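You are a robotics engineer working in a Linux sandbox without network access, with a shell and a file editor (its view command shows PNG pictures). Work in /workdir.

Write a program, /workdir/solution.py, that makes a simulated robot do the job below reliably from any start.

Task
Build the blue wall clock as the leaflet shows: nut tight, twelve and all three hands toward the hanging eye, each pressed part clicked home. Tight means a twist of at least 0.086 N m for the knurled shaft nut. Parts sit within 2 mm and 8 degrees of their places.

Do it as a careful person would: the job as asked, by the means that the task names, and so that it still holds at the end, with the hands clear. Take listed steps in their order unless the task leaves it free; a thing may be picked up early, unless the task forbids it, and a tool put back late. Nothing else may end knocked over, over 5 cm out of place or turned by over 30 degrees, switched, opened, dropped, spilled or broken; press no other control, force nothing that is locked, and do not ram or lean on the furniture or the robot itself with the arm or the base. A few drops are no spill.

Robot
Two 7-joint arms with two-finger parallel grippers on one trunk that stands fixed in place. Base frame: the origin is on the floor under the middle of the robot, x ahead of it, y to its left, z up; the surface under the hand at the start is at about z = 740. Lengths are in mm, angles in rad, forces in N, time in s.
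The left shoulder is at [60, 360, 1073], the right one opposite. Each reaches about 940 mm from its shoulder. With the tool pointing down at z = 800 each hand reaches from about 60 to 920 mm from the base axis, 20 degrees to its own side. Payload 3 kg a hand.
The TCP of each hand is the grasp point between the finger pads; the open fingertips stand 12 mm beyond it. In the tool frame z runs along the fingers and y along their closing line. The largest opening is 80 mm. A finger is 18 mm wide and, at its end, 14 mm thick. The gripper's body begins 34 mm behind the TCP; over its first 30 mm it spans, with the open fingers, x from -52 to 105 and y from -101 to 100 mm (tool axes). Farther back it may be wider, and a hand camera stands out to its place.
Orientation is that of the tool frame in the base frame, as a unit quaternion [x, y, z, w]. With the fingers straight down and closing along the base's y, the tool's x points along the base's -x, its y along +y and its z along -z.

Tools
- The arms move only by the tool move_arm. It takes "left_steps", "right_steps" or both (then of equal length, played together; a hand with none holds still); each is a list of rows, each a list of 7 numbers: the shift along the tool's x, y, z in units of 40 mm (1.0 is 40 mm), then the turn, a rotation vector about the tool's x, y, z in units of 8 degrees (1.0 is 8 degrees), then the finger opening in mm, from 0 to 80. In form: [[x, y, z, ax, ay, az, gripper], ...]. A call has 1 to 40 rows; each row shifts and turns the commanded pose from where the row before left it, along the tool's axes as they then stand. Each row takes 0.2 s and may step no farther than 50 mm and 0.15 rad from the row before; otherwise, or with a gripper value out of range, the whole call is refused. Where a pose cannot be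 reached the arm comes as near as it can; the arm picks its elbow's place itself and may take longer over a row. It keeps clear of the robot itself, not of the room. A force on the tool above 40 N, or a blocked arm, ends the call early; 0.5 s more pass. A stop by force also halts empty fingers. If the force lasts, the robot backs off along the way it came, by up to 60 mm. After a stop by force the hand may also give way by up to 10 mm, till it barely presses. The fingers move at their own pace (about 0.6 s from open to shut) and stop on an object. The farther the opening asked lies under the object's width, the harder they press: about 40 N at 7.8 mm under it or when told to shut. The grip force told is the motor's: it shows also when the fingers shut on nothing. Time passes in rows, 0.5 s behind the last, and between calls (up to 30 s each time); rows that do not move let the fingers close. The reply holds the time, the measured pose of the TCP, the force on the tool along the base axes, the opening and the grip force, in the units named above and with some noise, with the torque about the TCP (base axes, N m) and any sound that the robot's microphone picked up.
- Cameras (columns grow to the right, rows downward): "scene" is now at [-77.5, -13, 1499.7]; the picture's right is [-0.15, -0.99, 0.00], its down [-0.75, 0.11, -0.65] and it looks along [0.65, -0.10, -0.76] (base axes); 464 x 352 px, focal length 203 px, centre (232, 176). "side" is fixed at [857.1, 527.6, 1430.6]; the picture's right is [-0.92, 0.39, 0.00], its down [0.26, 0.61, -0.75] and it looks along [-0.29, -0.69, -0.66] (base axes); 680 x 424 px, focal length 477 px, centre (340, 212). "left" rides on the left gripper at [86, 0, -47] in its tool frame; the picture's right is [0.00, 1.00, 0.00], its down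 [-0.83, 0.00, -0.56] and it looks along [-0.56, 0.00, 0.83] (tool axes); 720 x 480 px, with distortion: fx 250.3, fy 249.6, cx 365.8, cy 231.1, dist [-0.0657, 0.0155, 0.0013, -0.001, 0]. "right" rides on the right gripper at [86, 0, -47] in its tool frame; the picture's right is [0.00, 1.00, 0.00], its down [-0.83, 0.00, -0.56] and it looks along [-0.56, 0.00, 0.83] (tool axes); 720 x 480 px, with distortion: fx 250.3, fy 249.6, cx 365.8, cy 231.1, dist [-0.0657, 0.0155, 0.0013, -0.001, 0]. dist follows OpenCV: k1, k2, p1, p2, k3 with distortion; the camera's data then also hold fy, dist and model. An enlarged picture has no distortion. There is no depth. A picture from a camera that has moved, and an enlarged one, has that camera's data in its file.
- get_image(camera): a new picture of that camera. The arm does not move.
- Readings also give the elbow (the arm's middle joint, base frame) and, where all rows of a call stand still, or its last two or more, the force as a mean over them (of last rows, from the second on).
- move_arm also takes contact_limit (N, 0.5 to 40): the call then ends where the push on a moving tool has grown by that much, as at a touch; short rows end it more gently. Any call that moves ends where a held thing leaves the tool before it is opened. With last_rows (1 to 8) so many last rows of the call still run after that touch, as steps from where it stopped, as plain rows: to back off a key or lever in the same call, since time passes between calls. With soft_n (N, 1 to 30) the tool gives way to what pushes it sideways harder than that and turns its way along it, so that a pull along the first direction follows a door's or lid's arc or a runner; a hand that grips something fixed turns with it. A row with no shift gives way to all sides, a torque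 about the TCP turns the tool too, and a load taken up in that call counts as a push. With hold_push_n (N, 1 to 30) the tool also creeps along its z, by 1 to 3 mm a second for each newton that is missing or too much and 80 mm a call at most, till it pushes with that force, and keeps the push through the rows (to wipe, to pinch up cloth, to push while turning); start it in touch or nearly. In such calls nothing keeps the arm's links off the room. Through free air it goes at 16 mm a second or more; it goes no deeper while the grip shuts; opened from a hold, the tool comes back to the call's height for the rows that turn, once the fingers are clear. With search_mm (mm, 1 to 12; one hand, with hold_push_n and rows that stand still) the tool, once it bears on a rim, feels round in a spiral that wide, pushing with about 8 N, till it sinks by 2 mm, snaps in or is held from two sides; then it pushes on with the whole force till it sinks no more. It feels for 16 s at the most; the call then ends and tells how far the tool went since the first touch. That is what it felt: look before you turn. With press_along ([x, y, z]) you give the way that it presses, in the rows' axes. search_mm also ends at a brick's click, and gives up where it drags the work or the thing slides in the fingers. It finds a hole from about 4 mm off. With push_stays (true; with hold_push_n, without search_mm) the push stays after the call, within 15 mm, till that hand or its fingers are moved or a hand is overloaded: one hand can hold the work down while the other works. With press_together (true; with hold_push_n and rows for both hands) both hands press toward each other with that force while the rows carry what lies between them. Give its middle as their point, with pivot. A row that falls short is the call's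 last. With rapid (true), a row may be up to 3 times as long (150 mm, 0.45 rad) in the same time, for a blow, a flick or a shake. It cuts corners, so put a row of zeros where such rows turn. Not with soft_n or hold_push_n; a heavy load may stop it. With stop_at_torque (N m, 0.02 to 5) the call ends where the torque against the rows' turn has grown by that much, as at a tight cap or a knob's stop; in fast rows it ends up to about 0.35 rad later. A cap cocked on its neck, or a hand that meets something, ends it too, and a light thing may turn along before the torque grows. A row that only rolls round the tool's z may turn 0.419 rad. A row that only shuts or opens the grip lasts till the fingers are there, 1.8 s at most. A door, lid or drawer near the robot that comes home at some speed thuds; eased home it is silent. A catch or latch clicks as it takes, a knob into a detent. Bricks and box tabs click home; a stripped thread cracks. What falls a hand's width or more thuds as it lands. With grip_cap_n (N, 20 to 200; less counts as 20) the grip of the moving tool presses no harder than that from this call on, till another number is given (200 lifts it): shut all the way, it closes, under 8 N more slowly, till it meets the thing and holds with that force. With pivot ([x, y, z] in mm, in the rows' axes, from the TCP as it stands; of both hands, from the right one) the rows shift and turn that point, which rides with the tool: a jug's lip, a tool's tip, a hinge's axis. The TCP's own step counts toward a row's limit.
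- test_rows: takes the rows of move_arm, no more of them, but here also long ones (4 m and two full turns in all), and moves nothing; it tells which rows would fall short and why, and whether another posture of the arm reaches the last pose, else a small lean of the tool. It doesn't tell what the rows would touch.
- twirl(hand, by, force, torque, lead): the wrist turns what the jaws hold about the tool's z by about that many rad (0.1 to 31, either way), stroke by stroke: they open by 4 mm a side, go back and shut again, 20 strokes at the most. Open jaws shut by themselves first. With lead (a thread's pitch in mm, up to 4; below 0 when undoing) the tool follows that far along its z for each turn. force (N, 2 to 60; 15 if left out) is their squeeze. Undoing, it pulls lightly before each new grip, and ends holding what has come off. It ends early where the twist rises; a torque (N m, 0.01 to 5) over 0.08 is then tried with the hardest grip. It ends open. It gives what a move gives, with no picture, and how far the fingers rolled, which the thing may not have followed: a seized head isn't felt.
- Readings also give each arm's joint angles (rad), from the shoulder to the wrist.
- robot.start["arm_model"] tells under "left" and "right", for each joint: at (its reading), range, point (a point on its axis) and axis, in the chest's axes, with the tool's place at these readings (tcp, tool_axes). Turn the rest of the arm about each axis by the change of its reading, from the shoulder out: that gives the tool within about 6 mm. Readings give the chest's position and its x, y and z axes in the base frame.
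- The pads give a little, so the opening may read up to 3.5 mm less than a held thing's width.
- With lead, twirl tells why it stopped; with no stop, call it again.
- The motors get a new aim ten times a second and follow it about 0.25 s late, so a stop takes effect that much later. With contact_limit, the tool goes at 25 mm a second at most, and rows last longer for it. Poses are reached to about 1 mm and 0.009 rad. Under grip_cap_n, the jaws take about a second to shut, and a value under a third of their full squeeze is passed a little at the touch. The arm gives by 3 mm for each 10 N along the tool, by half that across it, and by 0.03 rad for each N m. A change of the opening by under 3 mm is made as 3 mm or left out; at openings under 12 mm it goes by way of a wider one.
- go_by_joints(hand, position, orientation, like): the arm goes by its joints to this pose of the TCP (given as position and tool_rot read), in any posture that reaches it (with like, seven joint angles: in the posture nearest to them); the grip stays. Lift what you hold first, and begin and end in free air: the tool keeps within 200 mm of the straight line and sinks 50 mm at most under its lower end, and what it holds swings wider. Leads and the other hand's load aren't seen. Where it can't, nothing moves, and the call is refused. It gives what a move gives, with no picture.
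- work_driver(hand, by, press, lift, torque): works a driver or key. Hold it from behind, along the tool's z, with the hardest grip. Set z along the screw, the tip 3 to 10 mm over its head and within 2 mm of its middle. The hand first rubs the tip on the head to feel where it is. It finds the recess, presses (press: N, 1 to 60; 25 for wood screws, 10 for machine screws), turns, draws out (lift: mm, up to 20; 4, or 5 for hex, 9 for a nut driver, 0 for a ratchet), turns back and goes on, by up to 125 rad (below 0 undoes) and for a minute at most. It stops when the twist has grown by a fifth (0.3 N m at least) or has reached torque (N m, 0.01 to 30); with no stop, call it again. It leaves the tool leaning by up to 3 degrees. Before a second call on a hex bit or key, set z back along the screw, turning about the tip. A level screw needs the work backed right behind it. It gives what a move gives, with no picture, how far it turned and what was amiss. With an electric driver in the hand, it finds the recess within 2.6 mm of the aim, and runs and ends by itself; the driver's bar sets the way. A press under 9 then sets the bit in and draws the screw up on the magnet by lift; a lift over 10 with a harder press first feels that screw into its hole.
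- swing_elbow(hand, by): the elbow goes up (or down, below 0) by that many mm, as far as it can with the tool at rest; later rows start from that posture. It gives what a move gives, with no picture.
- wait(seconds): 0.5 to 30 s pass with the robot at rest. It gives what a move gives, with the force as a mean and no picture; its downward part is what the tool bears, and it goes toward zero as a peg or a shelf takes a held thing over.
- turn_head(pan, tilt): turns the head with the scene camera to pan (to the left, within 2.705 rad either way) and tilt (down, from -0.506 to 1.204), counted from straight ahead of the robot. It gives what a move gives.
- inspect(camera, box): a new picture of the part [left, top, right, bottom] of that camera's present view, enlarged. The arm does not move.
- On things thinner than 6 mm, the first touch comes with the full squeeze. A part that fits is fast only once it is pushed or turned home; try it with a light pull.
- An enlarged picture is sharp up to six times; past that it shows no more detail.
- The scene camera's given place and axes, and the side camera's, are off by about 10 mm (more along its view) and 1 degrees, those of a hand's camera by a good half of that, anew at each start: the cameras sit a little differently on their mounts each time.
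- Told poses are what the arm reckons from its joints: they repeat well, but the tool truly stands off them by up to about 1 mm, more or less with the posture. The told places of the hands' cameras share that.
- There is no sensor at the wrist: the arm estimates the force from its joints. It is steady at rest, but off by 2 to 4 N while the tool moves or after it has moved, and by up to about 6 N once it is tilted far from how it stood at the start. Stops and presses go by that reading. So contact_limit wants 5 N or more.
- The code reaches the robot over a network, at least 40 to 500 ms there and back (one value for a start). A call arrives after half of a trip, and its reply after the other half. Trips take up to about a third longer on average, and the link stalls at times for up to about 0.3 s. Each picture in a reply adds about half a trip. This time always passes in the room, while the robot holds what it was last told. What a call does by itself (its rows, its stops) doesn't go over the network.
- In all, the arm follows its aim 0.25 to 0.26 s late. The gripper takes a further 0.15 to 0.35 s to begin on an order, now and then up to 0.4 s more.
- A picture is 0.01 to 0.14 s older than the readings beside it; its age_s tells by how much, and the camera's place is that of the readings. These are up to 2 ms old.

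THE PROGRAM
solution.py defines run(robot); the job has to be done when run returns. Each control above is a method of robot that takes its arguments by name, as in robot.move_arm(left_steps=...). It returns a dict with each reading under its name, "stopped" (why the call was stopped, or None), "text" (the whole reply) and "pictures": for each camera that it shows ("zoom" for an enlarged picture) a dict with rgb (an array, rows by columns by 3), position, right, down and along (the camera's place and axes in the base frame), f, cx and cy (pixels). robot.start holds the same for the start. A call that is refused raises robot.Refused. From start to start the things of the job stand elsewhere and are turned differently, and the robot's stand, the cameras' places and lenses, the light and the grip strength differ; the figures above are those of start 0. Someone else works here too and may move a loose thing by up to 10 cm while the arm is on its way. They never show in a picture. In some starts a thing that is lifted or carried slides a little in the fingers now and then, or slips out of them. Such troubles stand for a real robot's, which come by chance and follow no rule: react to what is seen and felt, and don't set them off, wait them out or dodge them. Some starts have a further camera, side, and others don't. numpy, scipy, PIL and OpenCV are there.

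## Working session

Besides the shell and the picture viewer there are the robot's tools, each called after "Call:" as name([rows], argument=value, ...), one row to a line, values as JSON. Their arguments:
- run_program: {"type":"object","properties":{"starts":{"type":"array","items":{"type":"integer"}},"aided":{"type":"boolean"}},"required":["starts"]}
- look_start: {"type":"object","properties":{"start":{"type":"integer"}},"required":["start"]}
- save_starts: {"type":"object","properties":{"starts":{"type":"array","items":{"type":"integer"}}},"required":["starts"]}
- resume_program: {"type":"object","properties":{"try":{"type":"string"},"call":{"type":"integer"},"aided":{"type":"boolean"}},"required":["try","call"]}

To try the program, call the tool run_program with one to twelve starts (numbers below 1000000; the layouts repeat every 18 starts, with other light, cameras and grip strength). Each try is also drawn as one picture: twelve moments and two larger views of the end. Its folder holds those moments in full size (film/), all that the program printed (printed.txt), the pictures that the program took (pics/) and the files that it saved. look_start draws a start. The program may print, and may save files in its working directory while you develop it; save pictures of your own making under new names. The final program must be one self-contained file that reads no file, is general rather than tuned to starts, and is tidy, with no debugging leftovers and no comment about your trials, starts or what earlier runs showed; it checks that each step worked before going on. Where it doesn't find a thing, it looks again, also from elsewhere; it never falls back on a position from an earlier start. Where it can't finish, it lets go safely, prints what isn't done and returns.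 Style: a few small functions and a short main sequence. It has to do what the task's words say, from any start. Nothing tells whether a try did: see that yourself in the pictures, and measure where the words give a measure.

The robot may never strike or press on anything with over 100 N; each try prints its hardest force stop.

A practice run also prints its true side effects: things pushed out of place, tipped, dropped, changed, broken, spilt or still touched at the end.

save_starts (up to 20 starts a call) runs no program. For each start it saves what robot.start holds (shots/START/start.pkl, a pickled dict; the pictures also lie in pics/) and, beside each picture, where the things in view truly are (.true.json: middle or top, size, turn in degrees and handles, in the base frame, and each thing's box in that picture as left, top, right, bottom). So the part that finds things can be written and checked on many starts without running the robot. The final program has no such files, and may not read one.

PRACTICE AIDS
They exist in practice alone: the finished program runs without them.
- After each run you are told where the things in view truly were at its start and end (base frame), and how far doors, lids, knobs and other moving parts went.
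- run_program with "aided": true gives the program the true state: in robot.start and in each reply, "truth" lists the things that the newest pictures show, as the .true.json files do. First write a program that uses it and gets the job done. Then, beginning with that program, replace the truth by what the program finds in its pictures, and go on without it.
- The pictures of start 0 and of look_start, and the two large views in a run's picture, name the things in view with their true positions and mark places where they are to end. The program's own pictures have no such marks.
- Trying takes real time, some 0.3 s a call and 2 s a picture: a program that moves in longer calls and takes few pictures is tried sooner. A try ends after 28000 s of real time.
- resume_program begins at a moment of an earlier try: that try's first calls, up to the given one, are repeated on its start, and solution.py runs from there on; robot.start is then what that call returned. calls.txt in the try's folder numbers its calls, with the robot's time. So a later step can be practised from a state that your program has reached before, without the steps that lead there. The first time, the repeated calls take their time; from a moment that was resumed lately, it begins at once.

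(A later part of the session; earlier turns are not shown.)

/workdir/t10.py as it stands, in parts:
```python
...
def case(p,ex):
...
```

```bash
cd /workdir
grep "likely\|see#\|!!" runs/026_start405/log.txt | sed -n '14,70p' | cut -c1-170
```

```text
see#39 seek brass washer [511.13 210.71 758.00 | -0.0 0.0 0.0] q0.79 moved [0.18 -0.00 -1.50 | -0.0 0.0 0.0] 1.0s
likely#41 nut r130 [(0.71, 520, 156)]
see#42 seek nut [519.23 156.64 760.61 | -0.0 -0.0 -0.0] q1.00 moved [-0.90 -0.06 1.11 | -0.0 -0.0 -0.0] 1.0s
likely#44 movement r130 []
likely#45 movement r330 [(0.2, 849, 92), (0.19, 847, 135), (0.18, 822, 14), (0.17, 838, 2), (0.17, 846, 237), (0.17, 849, 321)]
see#46 seek movement [529.56 -37.56 740.38 | -136.0 -0.0 0.0] q0.14 moved [-2.62 -0.45 0.38 | -6.0 -0.0 0.0] 1.4s
see#47 seek movement [535.35 -92.75 740.09 | 129.8 -0.0 -0.0] q0.13 moved [0.91 1.69 0.09 | -0.2 -0.0 -0.0] 1.5s
see#48 seek movement [538.69 -111.70 740.18 | -178.9 0.0 -0.0] q0.15 moved [-5.96 -0.16 0.18 | 1.1 0.0 -0.0] 1.0s
see#49 seek movement [692.94 348.24 738.74 | -69.3 -0.0 -0.0] q0.96 moved [-0.61 1.52 -1.26 | 0.7 -0.0 -0.0] 1.5s
likely#51 long hand r130 [(0.5, 814, 339), (0.44, 814, 296), (0.37, 815, 257), (0.35, 815, 227), (0.22, 575, 439), (0.21, 655, 225)]
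see#52 seek long hand [815.50 340.48 761.30 | 178.6 -0.0 -0.0] q0.22 moved [-0.56 -1.25 0.10 | -1.4 -0.0 -0.0] 1.4s
see#53 seek long hand [816.44 296.59 760.88 | 3.1 0.0 0.0] q0.28 moved [1.50 0.35 -0.32 | 3.1 0.0 0.0] 3.0s
see#54 seek long hand [812.29 256.75 761.52 | -4.3 -0.0 0.0] q0.22 moved [-3.66 -0.49 0.32 | -4.3 -0.0 0.0] 1.2s
see#55 seek long hand [817.55 223.10 760.98 | 4.4 -0.0 0.0] q0.26 moved [1.60 -4.14 -0.22 | 4.4 -0.0 0.0] 1.3s
likely#56 long hand r330 [(0.46, 986, 337), (0.45, 950, 339), (0.45, 1022, 337), (0.4, 928, 67), (0.37, 962, 18), (0.34, 928, 42)]
see#57 seek long hand [820.14 342.46 761.51 | -90.7 -0.0 0.0] q0.18 moved [-1.72 2.70 0.31 | -0.7 -0.0 0.0] 1.5s
see#58 seek long hand [817.74 225.99 760.91 | 176.2 -0.0 0.0] q0.23 moved [-1.79 -6.75 -0.29 | -3.8 -0.0 0.0] 1.2s
see#59 seek long hand [816.47 310.44 761.50 | 175.7 0.0 0.0] q0.20 moved [-0.53 -4.20 0.30 | -4.3 0.0 0.0] 0.9s
see#60 seek long hand [818.40 492.96 760.81 | -60.0 0.0 0.0] q0.16 moved [4.01 4.34 -0.39 | 10.0 0.0 0.0] 0.9s
likely#62 long hand r130 [(0.15, 684, 255), (0.15, 652, 224), (0.14, 675, 366), (0.13, 508, 221)]
likely#63 long hand r330 [(0.45, 810, 339), (0.43, 811, 295), (0.43, 811, 181), (0.42, 811, 225), (0.4, 855, 340), (0.38, 868, 153)]
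see#64 seek long hand [808.87 337.49 761.44 | -174.2 0.0 0.0] q0.15 moved [1.57 1.75 0.24 | 5.8 0.0 0.0] 1.4s
see#65 seek long hand [812.98 297.87 760.77 | 6.8 -0.0 0.0] q0.20 moved [1.03 2.14 -0.43 | 6.8 -0.0 0.0] 0.9s
see#66 seek long hand [815.88 227.10 761.22 | -167.2 0.0 -0.0] q0.20 moved [-3.93 -1.86 0.02 | 12.8 0.0 -0.0] 1.2s
see#67 seek long hand [857.51 343.48 761.28 | 93.0 0.0 -0.0] q0.23 moved [2.74 -2.07 0.08 | 3.0 0.0 -0.0] 1.0s
likely#69 long hand r130 [(0.46, 811, 502), (0.41, 811, 583), (0.39, 811, 545), (0.35, 811, 626), (0.35, 811, 646), (0.33, 811, 698)]
see#70 seek long hand [812.54 495.77 761.54 | 1.5 -0.0 -0.0] q0.31 moved [0.59 -6.47 0.34 | 1.5 -0.0 -0.0] 1.1s
see#71 seek long hand [812.26 549.55 761.55 | 179.2 0.0 -0.0] q0.26 moved [-0.31 -4.32 0.35 | -0.8 0.0 -0.0] 1.1s
see#72 seek long hand [812.11 577.54 761.40 | 179.5 0.0 -0.0] q0.27 moved [-0.16 5.70 0.20 | -0.5 0.0 -0.0] 1.0s
see#73 seek long hand [807.84 620.60 761.18 | -174.1 0.0 0.0] q0.24 moved [4.11 5.63 -0.02 | 5.9 0.0 0.0] 0.9s
likely#74 long hand r330 [(0.44, 577, 706), (0.42, 496, 706), (0.42, 533, 706), (0.32, 664, 707), (0.29, 887, 289), (0.28, 712, 707)]
see#75 seek long hand [578.81 706.31 761.51 | 95.4 -0.0 -0.0] q0.18 moved [0.07 -1.37 0.31 | 5.4 -0.0 -0.0] 1.3s
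see#76 seek long hand [857.52 316.09 761.54 | -134.8 -0.0 0.0] q0.33 moved [-0.16 -6.57 0.34 | -4.8 -0.0 0.0] 0.9s
see#77 seek long hand [539.43 706.20 761.48 | -94.7 0.0 -0.0] q0.15 moved [0.04 5.49 0.28 | -4.7 0.0 -0.0] 0.8s
see#78 seek long hand [496.63 706.08 761.43 | -95.1 0.0 -0.0] q0.16 moved [0.16 0.19 0.23 | -5.1 0.0 -0.0] 0.9s
likely#80 long hand r130 [(0.37, 692, -1), (0.37, 814, 220), (0.35, 814, 258), (0.35, 816, 48), (0.35, 816, 62), (0.34, 816, 16)]
see#81 seek long hand [814.88 214.65 761.39 | -179.5 0.0 0.0] q0.27 moved [0.06 5.59 0.19 | 0.5 0.0 0.0] 1.2s
see#82 seek long hand [817.57 258.76 761.14 | 8.7 0.0 -0.0] q0.19 moved [2.63 0.52 -0.06 | 8.7 0.0 -0.0] 1.1s
see#83 seek long hand [815.38 178.08 761.45 | 0.9 -0.0 -0.0] q0.26 moved [0.44 -4.16 0.25 | 0.9 -0.0 -0.0] 0.9s
see#84 seek long hand [816.29 159.88 761.33 | 179.2 0.0 -0.0] q0.24 moved [-0.35 6.36 0.13 | -0.8 0.0 -0.0] 1.1s
likely#85 long hand r330 [(0.73, 514, -105), (0.57, 551, -105), (0.54, 514, -50), (0.48, 1001, 185), (0.47, 539, -50), (0.46, 1007, 83)]
see#86 seek long hand [853.80 348.66 761.18 | 109.4 -0.0 0.0] q0.20 moved [-4.14 1.99 -0.02 | -10.6 -0.0 0.0] 1.3s
see#87 seek long hand [815.62 284.63 760.61 | -13.0 0.0 -0.0] q0.22 moved [1.17 -4.11 -0.59 | -13.0 0.0 -0.0] 1.0s
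see#88 seek long hand [817.84 336.56 761.28 | -63.9 0.0 0.0] q0.29 moved [-2.79 3.80 0.08 | -3.9 0.0 0.0] 1.0s
see#89 seek long hand [816.11 223.60 760.92 | -166.5 -0.0 -0.0] q0.24 moved [-0.17 -0.86 -0.28 | 13.5 -0.0 -0.0] 1.5s
likely#91 long hand r130 []
likely#92 long hand r330 [(0.25, 1019, 336), (0.24, 986, 336), (0.24, 1089, 78), (0.22, 1074, 600), (0.21, 927, 73), (0.2, 1088, 226)]
see#93 seek long hand [833.45 240.51 761.27 | -100.7 -0.0 -0.0] q0.15 moved [4.16 0.74 0.07 | -0.7 -0.0 -0.0] 1.2s
see#94 seek long hand [867.49 235.81 760.94 | 66.9 -0.0 0.0] q0.12 moved [-1.75 1.67 -0.26 | -13.1 -0.0 0.0] 1.0s
see#95 seek long hand [833.71 265.51 761.14 | -114.6 -0.0 -0.0] q0.16 moved [-4.25 -0.48 -0.06 | -14.6 -0.0 -0.0] 0.7s
see#96 seek long hand [831.02 189.85 761.48 | -129.3 0.0 0.0] q0.14 moved [-4.17 -0.01 0.28 | -9.3 0.0 0.0] 0.9s
!! Stopped: the long hand is not to be seen. Not done: movement, battery, rubber washer, dial, brass washer, nut, stud at 12, stud at 3, stud at 6, stud at 9, short hand,
```

```bash
cd /workdir; for s in 403 408 409 410 411 412; do echo == $s; awk '/insert bezel/{p=1} p' runs/026_start$s/log.txt | grep "heard\|SIDE\|limit\|check z\|tips after" | sed -E 's/ Mz.*Q[-0-9.,]*//' | cut -c1-170; done; grep -c pop runs/026_start*/log.txt
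```

```text
== 403
   check z 1.70
   tips after lower [-0.12 1.00 15.74 | 90.3 -0.3 0.0]
  #717 t1141.4 r [576.60 45.40 800.50 | -13.6 -0.5 0.1] w59.8/60 g0 F -1.3 -0.9 20.2  | heard: snap
  #721 t1146.4 r [578.00 45.40 800.50 | -13.6 -0.5 -0.1] w59.8/60 g0 F -0.7 -0.4 7.0  | stopped in row 3 (right hand): the force on the tool passed its limit at 44 N (the
   tips after press [-0.44 2.39 14.34 | 90.3 -0.5 -0.1]
   check z -0.45
  #737 t1167.3 r [587.50 93.20 800.00 | -14.0 -0.2 0.5] w0.0/0 g24 F 2.1 1.0 11.0  | heard: pop
  #744 t1175.7 r [589.50 95.10 801.10 | -14.0 -0.5 1.0] w4.1/0 g0 F 0.9 -0.6 2.6  | stopped in row 3 (right hand): the force on the tool passed its limit at 45 N (the rea
SIDE -48 ['pop']
  #762 t1200.2 r [564.60 -2.90 800.50 | -14.1 -0.3 0.5] w0.5/0 g1 F -0.6 -2.6 4.1  | stopped in row 3 (right hand): the force on the tool passed its limit at 41 N (the re
SIDE 48 []
== 408
   check z 2.35
   tips after lower [0.11 -0.28 15.36 | 90.2 0.0 -0.1]
  #1001 t1457.7 l [594.70 96.10 800.60 | 14.5 -0.3 -0.0] w59.9/60 g0 F -0.9 -0.2 16.3  | heard: snap, snap
   tips after press [0.03 -0.49 12.76 | 90.2 -0.3 -0.0]
   check z -0.46
  #1017 t1476.2 l [582.80 143.90 800.20 | 14.2 -0.3 0.2] w0.0/0 g27 F -0.8 3.7 13.6  | heard: pop
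  #1023 t1482.5 l [584.20 144.50 800.60 | 14.3 -0.7 -0.3] w9.8/0 g0 F -6.5 3.3 11.2  | stopped in row 3 (left hand): the force on the tool passed its limit at 47 N (the r
SIDE -48 ['pop']
  #1041 t1502.9 l [608.60 48.40 800.30 | 14.1 -0.8 -0.4] w0.0/0 g0 F -2.4 0.5 3.8  | stopped in row 3 (left hand): the force on the tool passed its limit at 44 N (the rea
SIDE 48 []
== 409
   check z 1.95
   tips after lower [0.08 1.31 16.09 | 89.8 -0.5 0.2]
  #1333 t1743.1 l [676.60 148.70 801.20 | 1.1 -0.8 -0.1] w60.4/60 g0 F -2.3 0.7 28.5  | heard: snap
  #1335 t1745.5 l [677.80 149.20 801.30 | 1.3 -0.9 -0.0] w60.4/60 g0 F 1.1 1.4 6.8  | stopped in row 3 (left hand): the force on the tool passed its limit at 44 N (the re
   tips after press [-0.36 2.41 14.80 | 90.3 -0.9 -0.0]
   check z -0.15
  #1351 t1762.9 l [675.30 197.60 800.90 | 1.1 -0.5 0.1] w0.0/0 g33 F -1.5 1.4 14.3  | heard: pop
  #1357 t1768.9 l [677.00 198.70 801.60 | 1.1 -0.9 -0.4] w3.4/0 g5 F 1.2 0.6 4.3  | stopped in row 3 (left hand): the force on the tool passed its limit at 44 N (the read
SIDE -48 ['pop']
  #1375 t1789.1 l [678.30 100.60 800.90 | 0.7 -0.5 -0.5] w0.0/0 g0 F -0.3 0.9 6.1  | stopped in row 3 (left hand): the force on the tool passed its limit at 43 N (the rea
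SIDE 48 []
== 410
   check z 1.23
   tips after lower [0.18 -0.23 15.35 | 90.0 -0.2 0.1]
  #1239 t1621.9 l [714.10 146.40 800.80 | 8.3 -0.3 -0.0] w60.2/60 g0 F -1.6 1.7 11.6  | heard: snap, snap
   tips after press [-0.30 -0.23 12.85 | 90.0 -0.3 -0.0]
   check z -0.39
  #1256 t1637.7 l [707.80 194.70 800.30 | 8.1 -0.2 -0.0] w0.0/0 g29 F -2.7 1.8 14.6  | heard: pop
  #1262 t1642.7 l [708.70 194.90 801.40 | 8.1 -0.5 -0.0] w6.1/0 g0 F 0.1 0.9 1.2  | stopped in row 3 (left hand): the force on the tool passed its limit at 42 N (the read
SIDE -48 ['pop']
  #1280 t1660.3 l [723.80 97.90 801.10 | 8.7 -0.7 -0.9] w0.3/0 g1 F 0.6 -1.1 3.1  | stopped in row 3 (left hand): the force on the tool passed its limit at 46 N (the read
  #1281 t1661.1 l [723.80 97.90 801.20 | 8.7 -0.7 -0.9] w0.0/0 g1 F 0.7 -0.9 2.9  | heard: snap
SIDE 48 ['snap']
== 411
   check z 0.96
   tips after lower [-0.20 0.29 15.32 | -90.0 0.1 -0.1]
  #1311 t1618.7 r [623.30 -45.50 801.00 | 109.3 -0.1 -0.2] w60.4/60 g0 F -4.0 -1.7 21.7  | heard: snap, snap
   tips after press [0.66 0.35 12.92 | -90.0 -0.1 -0.2]
   check z 0.66
  #1328 t1635.4 r [669.20 -28.70 800.70 | 109.3 -0.1 -0.8] w0.0/0 g30 F 0.8 -0.8 11.8  | heard: pop
  #1335 t1641.6 r [671.10 -28.20 800.80 | 109.4 -0.1 -1.3] w0.0/0 g0 F -2.3 -2.1 7.3  | stopped in row 3 (right hand): the force on the tool passed its limit at 44 N (the
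SIDE -48 ['pop']
  #1353 t1659.9 r [574.80 -61.70 800.80 | 109.2 -0.1 -0.8] w0.0/0 g1 F -3.9 -2.7 8.2  | stopped in row 3 (right hand): the force on the tool passed its limit at 46 N (the
SIDE 48 []
== 412
   check z 1.62
   tips after lower [0.34 -0.56 15.59 | -90.2 0.3 0.1]
  #782 t943.5 r [575.50 172.50 802.20 | 4.8 -0.1 0.2] w60.5/60 g0 F -1.0 -1.6 17.3  | heard: snap
  #785 t945.8 r [575.20 172.20 801.00 | 4.9 -0.2 0.2] w60.5/60 g0 F -2.9 -3.2 27.5  | heard: snap
   tips after press [0.01 -0.05 12.99 | -90.2 -0.2 0.2]
   check z -0.23
  #802 t961.8 r [579.10 124.10 800.80 | 4.8 -0.1 0.2] w0.0/0 g36 F -2.1 -2.3 16.3  | heard: pop
  #808 t966.8 r [579.40 124.50 801.30 | 4.7 -0.5 0.4] w0.0/0 g0 F -0.4 -1.0 2.2  | stopped in row 3 (right hand): the force on the tool passed its limit at 40 N (the read
SIDE -48 ['pop']
  #826 t989.4 l [571.80 222.60 801.80 | 4.8 -0.6 0.2] w10.1/0 g0 F -0.1 1.4 0.5  | stopped in row 3 (left hand): the force on the tool passed its limit at 46 N (the readi
SIDE 48 []
runs/026_start402/log.txt:0
runs/026_start403/log.txt:4
runs/026_start404/log.txt:0
runs/026_start405/log.txt:0
runs/026_start406/log.txt:0
runs/026_start407/log.txt:0
runs/026_start408/log.txt:6
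runs/026_start409/log.txt:5
runs/026_start410/log.txt:4
runs/026_start411/log.txt:4
runs/026_start412/log.txt:4
runs/026_start413/log.txt:0
```

```bash
cd /workdir; ls; wc -l src/*.py
```

```text
__pycache__
at.sh
base.py
cmp2.py
dev.py
dialcal.pkl
dialmarks.pkl
dialmarks2.pkl
e1.py
e2.py
ed.py
f.sh
fing.pkl
fitb.py
fitb2.py
lay.py
lg.sh
lib.py
mk.sh
mock.py
mock2.py
mock3.py
mont.py
mounts.pkl
mx.sh
old
ov.py
pics
reach.py
replay.py
runs
sh.py
shots
solution.py
src
src_019
src_020
src_021
src_022
src_023
src_024
src_025
src_026
st1.py
start0
studcases.pkl
sv.py
t1.py
t10.py
t11.py
t12.py
t13.py
t14.py
t15.py
t16.py
t17.py
t18.py
t19.py
t2.py
t20.py
t21.py
t22.py
t23.py
t24.py
t25.py
t26.py
t27.py
t28.py
t28b.py
t28c.py
t29.py
t3.py
t30.py
t31.py
t32.py
t33.py
t34.py
t35.py
t36.py
t37.py
t38.py
t39.py
t4.py
t40.py
t41.py
t42.py
t5.py
t6.py
t7.py
t8.py
t9.py
tri.py
tri2.py
x1.py
x2.py
x3.py
x4.py
x5.py
x6.py
xh.py
y1.py
y2.py
y3.py
y4.py
y5.py
y6.py
y7.py
y8.py
y9.py
  106 src/a_geom.py
  205 src/b_vision.py
   59 src/b_where.py
  136 src/c_models.py
  161 src/c_parts.py
  197 src/d_arm.py
  298 src/e_bench.py
  376 src/f_steps.py
  114 src/z_debug.py
 1652 total
```

```bash
cd /workdir; cat src/f_steps.py
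```

```text
# ---------------------------------------------------------------- the steps

WEIGHT_ON_NUT = 10


def holding(arm, part, m):
    """The pose of the tool that brings the part in its fingers to a pose."""
    tool = m @ inv(arm.grasp)
    return tool if part.size > 25 and 1.2 < slant_of(tool) < 45 else upright(tool, m[:3, 3])


def grab(bench, part, plan, deeper=0.0):
    """Takes a part in the fingers where it lies."""
    arm, grip = bench.use(plan.arm), plan.grip
    arm.opening = float(grip.opening)
    seen = sight_up(arm, part, plan.first, part.grip_at(plan.first, grip))
    part.pose = min((seen @ twin for twin in part.twins), key=lambda m: angle_between(m, plan.first))
    if grip not in part.fit_grips() or angle_between(part.pose, plan.first) > 25:
        raise Trouble('it lies otherwise than thought')
    goal = raised(part.grip_at(part.pose, grip), -deeper)
    foot = carry(part.pose, part.outline)[:, 2].min()
    arm.move(raised(goal, 13))
    arm.settle(raised(goal, 13))
    arm.lower(arm.tool[2, 3] - goal[2, 3], 3, 8)
    if arm.tool[2, 3] > max(goal[2, 3] + 3.5, foot + TIP + 2):
        raise Trouble('the fingers do not get down beside it')
    if arm.force[2] > 6:
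        arm.ease()
    arm.take(part, grip)


def room_needed(bench, part, takings):
    """The least shift of the clock after which an arm can bring a part into it."""
    def serves(frame, reach):
        plan = best_plan(takings, part, frame)
        return plan.cost < OUT_OF_REACH and plan.placer.span(plan.last) < reach

    if not serves(bench.case.pose, REACH - 10):
        for reach, shift in itertools.product((REACH - 35, REACH - 15), SHIFTS):
            if bench.has_room(bench.case, pose(*shift) @ bench.case.pose) and serves(pose(*shift) @ bench.case.pose, reach):
                return pose(*shift)


def draw_nearer(bench, shift):
    """Slides the clock over the mat, held by its wall."""
    bench.find_clock(-yaw_of(bench.case.pose))
    handle = bench.dial if bench.dial.inside else bench.case
    handle.pose = bench.seat(handle)
    plan = best_plan(bench.takings(handle), handle, shift @ bench.case.pose)
    grab(bench, handle, plan)
    plan.arm.move(shift @ plan.arm.tool, step=6, contact_limit=15)
    bench.case.pose = level(plan.arm.tool @ plan.arm.grasp) @ inv(handle.seat)
    plan.arm.release()


def way_out(bench, part):
    """How to draw a part to where it can be taken: the arm, the tool's pose on it, and the shift."""
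    points, obstacles, grip = carry(part.pose, part.outline), bench.obstacles(part), part.grips[0]
    obstacles = obstacles[obstacles[:, 2] > points[:, 2].min() + 2]
    stages = lambda shift: [pose(*share * shift[:3, 3]) for share in (0.25, 0.5, 0.75, 1)]

    def crowding(shift):
        ends = [part.grip_at(shift @ level(part.pose) @ twin, grip) for twin in part.twins]
        gaps = cdist(np.vstack([carry(stage, points) for stage in stages(shift)])[:, :2], obstacles[:, :2]).min(1)
        hits = min(in_the_way(end, obstacles, grip.width, grip.opening + 4) for end in ends)
        return 100 * math.sqrt(hits) + 1000 * np.exp(-gaps / 3).mean() + norm(shift[:3, 3])

    def hindrance(tool, shift):
        hits = sum(in_the_way(stage @ tool, obstacles, 0, 0) for stage in (pose(), *stages(shift)))
        return 300 * math.sqrt(hits) + 200 * part.failures_at(tool) + 10 * norm((tool - part.pose)[:2, 3])

    shifts = [pose(*carry(pose(yaw=way), (length, 0, 0))) for way in range(0, 360, 30) for length in (8, 16, 32)]
    tools = [tool_down((*part.pose[:2, 3], points[:, 2].max() + TIP), yaw) @ pose(x, y)
             for yaw in range(0, 360, 30) for x in (0, 4, 8) for y in (0, -11, 11)]
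    ways = [(cost + hindrance(tool, shift), tool, shift)
            for cost, shift in sorted(zip(map(crowding, shifts), shifts), key=lambda pair: pair[0])[:8] for tool in tools]
    return min(((cost + arm.effort(tool) + arm.effort(shift @ tool), arm, tool, shift)
                for cost, tool, shift in sorted(ways, key=lambda way: way[0])[:200] for arm in bench.arms), key=lambda way: way[0])[1:]


def draw_out(bench, part):
    """Draws a fallen part into the open, under the shut fingertips."""
    arm, tool, shift = way_out(bench, part)
    bench.use(arm).opening = 0.0
    arm.travel(raised(tool, 30))
    arm.settle(raised(tool, 10))
    arm.lower(16, 2)
    part.missed.append(tool)
    if arm.tool[2, 3] < tool[2, 3] + 3:
        arm.move(shift @ arm.tool, step=3, hold_push_n=5)
    arm.ease()
    arm.lift(45)


def pick(bench, part):
    if not part.fit_grips():
        raise Trouble('it lies so that it cannot be taken')
    shift = room_needed(bench, part, bench.takings(part))
    if shift is not None:
        draw_nearer(bench, shift)
    plan = best_plan(bench.takings(part), part, bench.case.pose)
    arm = bench.use(plan.arm)
    if part.size < 60 and not plan.grip.then:
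        bench.find_clock(yaw_of(plan.last) - yaw_of(bench.case.pose))
    part.missed.append(part.grip_at(plan.first, plan.grip))
    grab(bench, part, plan, min(1.0, 0.5 * (len(part.missed) - 1)))
    part.source, part.doubt, part.home, part.sounds = part.pose, 0, False, []
    see_in_hand(arm, part)
    arm.lift(9, step=3)
    part.missed.pop()


def lay_down(arm, part, m):
    """Lays the part in the fingers down at a pose."""
    arm.travel(raised(holding(arm, part, m), 20))
    arm.lower(21)
    part.pose = m
    arm.release()


def hand_over(bench, part):
    """Holds a part out sideways for the other hand to take."""
    giver, taker, grip = bench.arm, bench.arm.other, bench.arm.hold.then
    giver.travel(giver.stand_by())
    giver.move(tool_down(MEETING, yaw_of(giver.tool)) @ pose(pitch=-90))
    part.pose = min((giver.tool @ giver.grasp @ twin for twin in part.twins),
                    key=lambda m: (m @ grip.pose)[:3, 1] @ giver.tool[:3, 1])
    taker.opening = float(grip.opening)
    taker.travel(taker.stand_by())
    try:
        taker.move(back(part.pose @ grip.pose, 90), back(part.pose @ grip.pose, 20))
        taker.settle(back(part.pose @ grip.pose, 9))
        taker.move(back(part.pose @ grip.pose, -1.5 * (grip.fits and not grip.then)), step=1.5, contact_limit=6)
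        taker.take(part, grip)
        giver.grasp, bench.arm, bench.above = None, taker, None
    finally:
        idle = bench.arm.other
        idle.grip(24)
        for arm in (idle, bench.arm):
            arm.move(back(arm.tool, 60), arm.stand_by())
            arm.unwind()


def bring_over(bench, part, fresh):
    """Carries a part low to a hair over its seat, and returns that seat in the clock's frame."""
    arm = bench.arm
    seat = inv(bench.case.pose) @ min(part.ways_in(bench.case.pose), key=lambda m: arm.effort(m @ inv(arm.grasp)))
    over = lambda height: holding(arm, part, raised(bench.case.pose @ seat, height))
    if part.size > 60 or not fresh:
        bench.find_clock(yaw_of(over(0)) - yaw_of(bench.case.pose))
        see_in_hand(arm, part)
    clear = TABLE + 61 + arm.grasp[2, 3]
    arm.travel(over(max(part.hover + 6, clear - over(0)[2, 3])), clear)
    if part.size < 60 and not bench.see_clock(1, 0, earlier=bench.above) and (fresh or not part.rolls):
        raise Trouble('the clock is not where it was')
    see_in_hand(arm, part)
    arm.move(over(part.hover))
    arm.settle(over(part.hover), arm.grasp[:3, 3])
    return seat


def askew(bench, part, m):
    """By how much a part at a pose is turned from its seat."""
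    return wrap(yaw_of(m) - yaw_of(bench.seat(part)), part.period or 1)


def turn_to_twelve(bench, part):
    """Turns a hand that is on its shaft after the clock, which gives way a little while the shaft is felt for."""
    arm = bench.arm
    if bench.see_clock(4, 15):
        arm.move(arm.tool @ pose(yaw=askew(bench, part, arm.tool @ arm.grasp)))


def insert(bench, part, fresh):
    """Brings the part in the fingers to its seat, feels for the way in, and lets it go."""
    arm = bench.arm
    seat = bring_over(bench, part, fresh)
    height = lambda: (arm.tool @ arm.grasp - bench.case.pose @ seat)[2, 3]
    arm.sounds = part.sounds = []
    if not part.tight:
        arm.lower(part.hover + 1.5)
    if height() > part.rim:
        arm.stay(1, hold_push_n=8, search_mm=3)
    if height() > part.rim + part.soft and not arm.sounds:
        see_in_hand(arm, part)
        if height() > part.rim + part.soft:
            raise Trouble('it did not go in')
    if part.tight:
        turn_to_twelve(bench, part)
        arm.press(part.clicks)
    part.pose = arm.tool @ arm.grasp
    arm.release()
    part.inside, part.home = True, len(part.sounds) >= max(1, part.clicks) and part.sounds[-1] != 'pop'


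def push_home(bench, part):
    """Presses on a part with the fingertips; one that does not click is only touched down."""
    point, opening = part.push
    options = [(arm, part.seat @ raised(tool_down(point, yaw), TIP)) for arm in bench.arms for yaw in (90, -90)]
    arm, tool = min(options, key=lambda o: o[0].effort(bench.case.pose @ o[1]) + 8 * (o[0] is not bench.arm))
    bench.use(arm).opening = float(opening)
    bench.find_clock(yaw_of(tool))
    arm.travel(raised(bench.case.pose @ tool, 25), 0)
    arm.settle(raised(bench.case.pose @ tool, 13))
    arm.sounds = []
    arm.lower(15)
    if part.clicks:
        arm.press(max(1, part.clicks - len(part.sounds)))
    arm.ease()
    arm.lift(35)
    part.sounds = part.sounds + arm.sounds
    part.home = bool(part.sounds) and arm.sounds[-1:] != ['pop']


def screw_down(bench, nut):
    """Turns the nut, pressing so that the clock stays, till the hardest grip slips down it or the clock gives way."""
    arm = bench.arm
    for _ in range(14):
        start = arm.pointing_down(carry(bench.seat(nut), (0, 0, 14.8)), 150 * arm.hand - 50)
        arm.opening = 28.0
        arm.travel(raised(start, 3), 0)
        arm.settle(start)
        arm.grip(0, grip_cap_n=200)
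        arm.stay(0.8, hold_push_n=WEIGHT_ON_NUT)
        if abs(arm.width - nut.grips[0].width) > 2:
            raise Missing('the fingers did not close on it')
        heading, nut.home = yaw_of(bench.case.pose), True
        for _ in range(4):
            height = arm.tool[2, 3]
            if not arm.play([(0, 0, 0, 0, 0, 75 / 8 / 5)] * 5, hold_push_n=WEIGHT_ON_NUT):
                raise Trouble('the wrist has stopped')
            if not bench.see_clock(3, 40, -35):
                raise Trouble('the dial is not seen')
            if height - arm.tool[2, 3] > 1.2 or wrap(heading - yaw_of(bench.case.pose)) > 12:
                return arm.release(12)
        arm.ease()
        arm.grip(28)
    raise Trouble('it does not get tight')


def set_right(bench, part):
    """Takes a hand that sits on its shaft by the hub once more and turns it to twelve."""
    plan = min(bench.takings(part), key=cost_of)
    grab(bench, part, plan, -0.5)
    plan.arm.move(plan.arm.tool @ pose(yaw=askew(bench, part, part.pose)))
    plan.arm.release()


def height_in_seat(bench, part):
    """Looks how far over its seat a part lies, if need be once more from above; infinite if it is not seen there."""
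    for again in (False, True):
        if again or part is bench.bezel or not bench.see_clock(4):
            bench.find_clock(yaw_of(bench.arm.tool) - yaw_of(bench.case.pose))
        seat = bench.seat(part)
        m, agree, _ = see(bench.arm, part, raised(seat, part.rim / 2), 1, 25 if part.tight else 5,
                          depth=2 + part.rim / 2, side=0.3)
        x, y, z = (inv(seat) @ m)[:3, 3]
        placed_right = math.hypot(x, y) < 2.5 and (part.tight or abs(askew(bench, part, m)) < 6)
        if placed_right and agree > SURE + (-0.1 if part.clicks else 0.1):
            part.pose = m
            return z
    return math.inf


def check(bench, part):
    height = height_in_seat(bench, part)
    if height == math.inf:
        raise Missing('it is not seen in its seat')
    return height


def fasten(bench, part):
    """Makes a part fast that has been put into its place."""
    if part.name == 'nut':
        check(bench, part)
        screw_down(bench, part)
        if check(bench, part) > 2.3:
            raise Trouble('it is not down yet')
    elif part.clicks:
        check(bench, part)
        if not part.home:
            push_home(bench, part)
            if not part.home:
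                raise Trouble('it has not clicked')
            check(bench, part)
        if part.tight and abs(askew(bench, part, part.pose)) > 4:
            set_right(bench, part)
            check(bench, part)
            if abs(askew(bench, part, part.pose)) > 5:
                raise Trouble('it does not point to twelve')
    elif height_in_seat(bench, part) > 1.2:
        push_home(bench, part)
        if check(bench, part) > 4:
            part.inside = False
            raise Trouble('it hangs on the shaft')


def recover(bench, part, troubles):
    """Gets clear after a step has failed, and finds out where the part is."""
    arm, afresh = bench.arm, len(troubles) % 3 == 0
    over_seat = lambda: norm((part.pose - bench.seat(part))[:2, 3]) < 3 + 7 * part.home and part is not bench.dial
    arm.read(arm.robot.wait(seconds=0.6))
    if arm.holds():
        arm.ease()
        arm.lift(30)
        if afresh:
            lay_down(arm, part, part.source)
        return
    slipped = arm.grasp is not None
    if slipped:
        part.pose = arm.tool @ arm.grasp
    arm.release()
    if slipped and over_seat():
        part.inside = True
    elif slipped or afresh or isinstance(troubles[-1], Missing) or part.astray and not part.inside:
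        bench.find_again(part)
        for _ in range(2):
            if part.drags and not over_seat() and bench.hemmed_in(part):
                draw_out(bench, part)
                bench.find_again(part)
        part.inside = over_seat() and bool(part.home or part.sounds)


def advance(bench, part):
    """Brings a part into its place, or a stage nearer to it."""
    fresh = not bench.arm.holds()
    if fresh:
        pick(bench, part)
    if bench.arm.hold.then:
        hand_over(bench, part)
    elif bench.arm.hold.fits:
        insert(bench, part, fresh)
    else:
        lay_down(bench.arm, part, bench.free_place(part))


def build_in(bench, part):
    """Puts a part into the clock and makes it fast; a step that fails is tried again."""
    troubles = []
    while len(troubles) < 11:
        try:
            if troubles:
                recover(bench, part, troubles)
            while not part.inside:
                advance(bench, part)
            fasten(bench, part)
            return bench.built.append(part)
        except Trouble as trouble:
            print(f'{part.name}: {trouble}')
            troubles.append(trouble)
    raise Stuck(f'the {part.name} is not fast in its place')


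def withdraw(bench):
    """Lays down what is still in the fingers and takes the hand away."""
    with contextlib.suppress(Trouble):
        if bench.arm.holds():
            bench.arm.lift(30)
            lay_down(bench.arm, bench.loose()[0], bench.loose()[0].source)
    with contextlib.suppress(Trouble):
        bench.arm.release()
        bench.arm.park()


def run(robot):
    bench = Bench(robot)
    try:
        bench.survey()
        for part in bench.loose():
            build_in(bench, part)
        print('The clock is built.')
    except (Trouble, Stuck, robot.Refused) as reason:
        print(f'Stopped: {reason}. Not done:', ', '.join(part.name for part in bench.parts if part not in bench.built))
    withdraw(bench)
```

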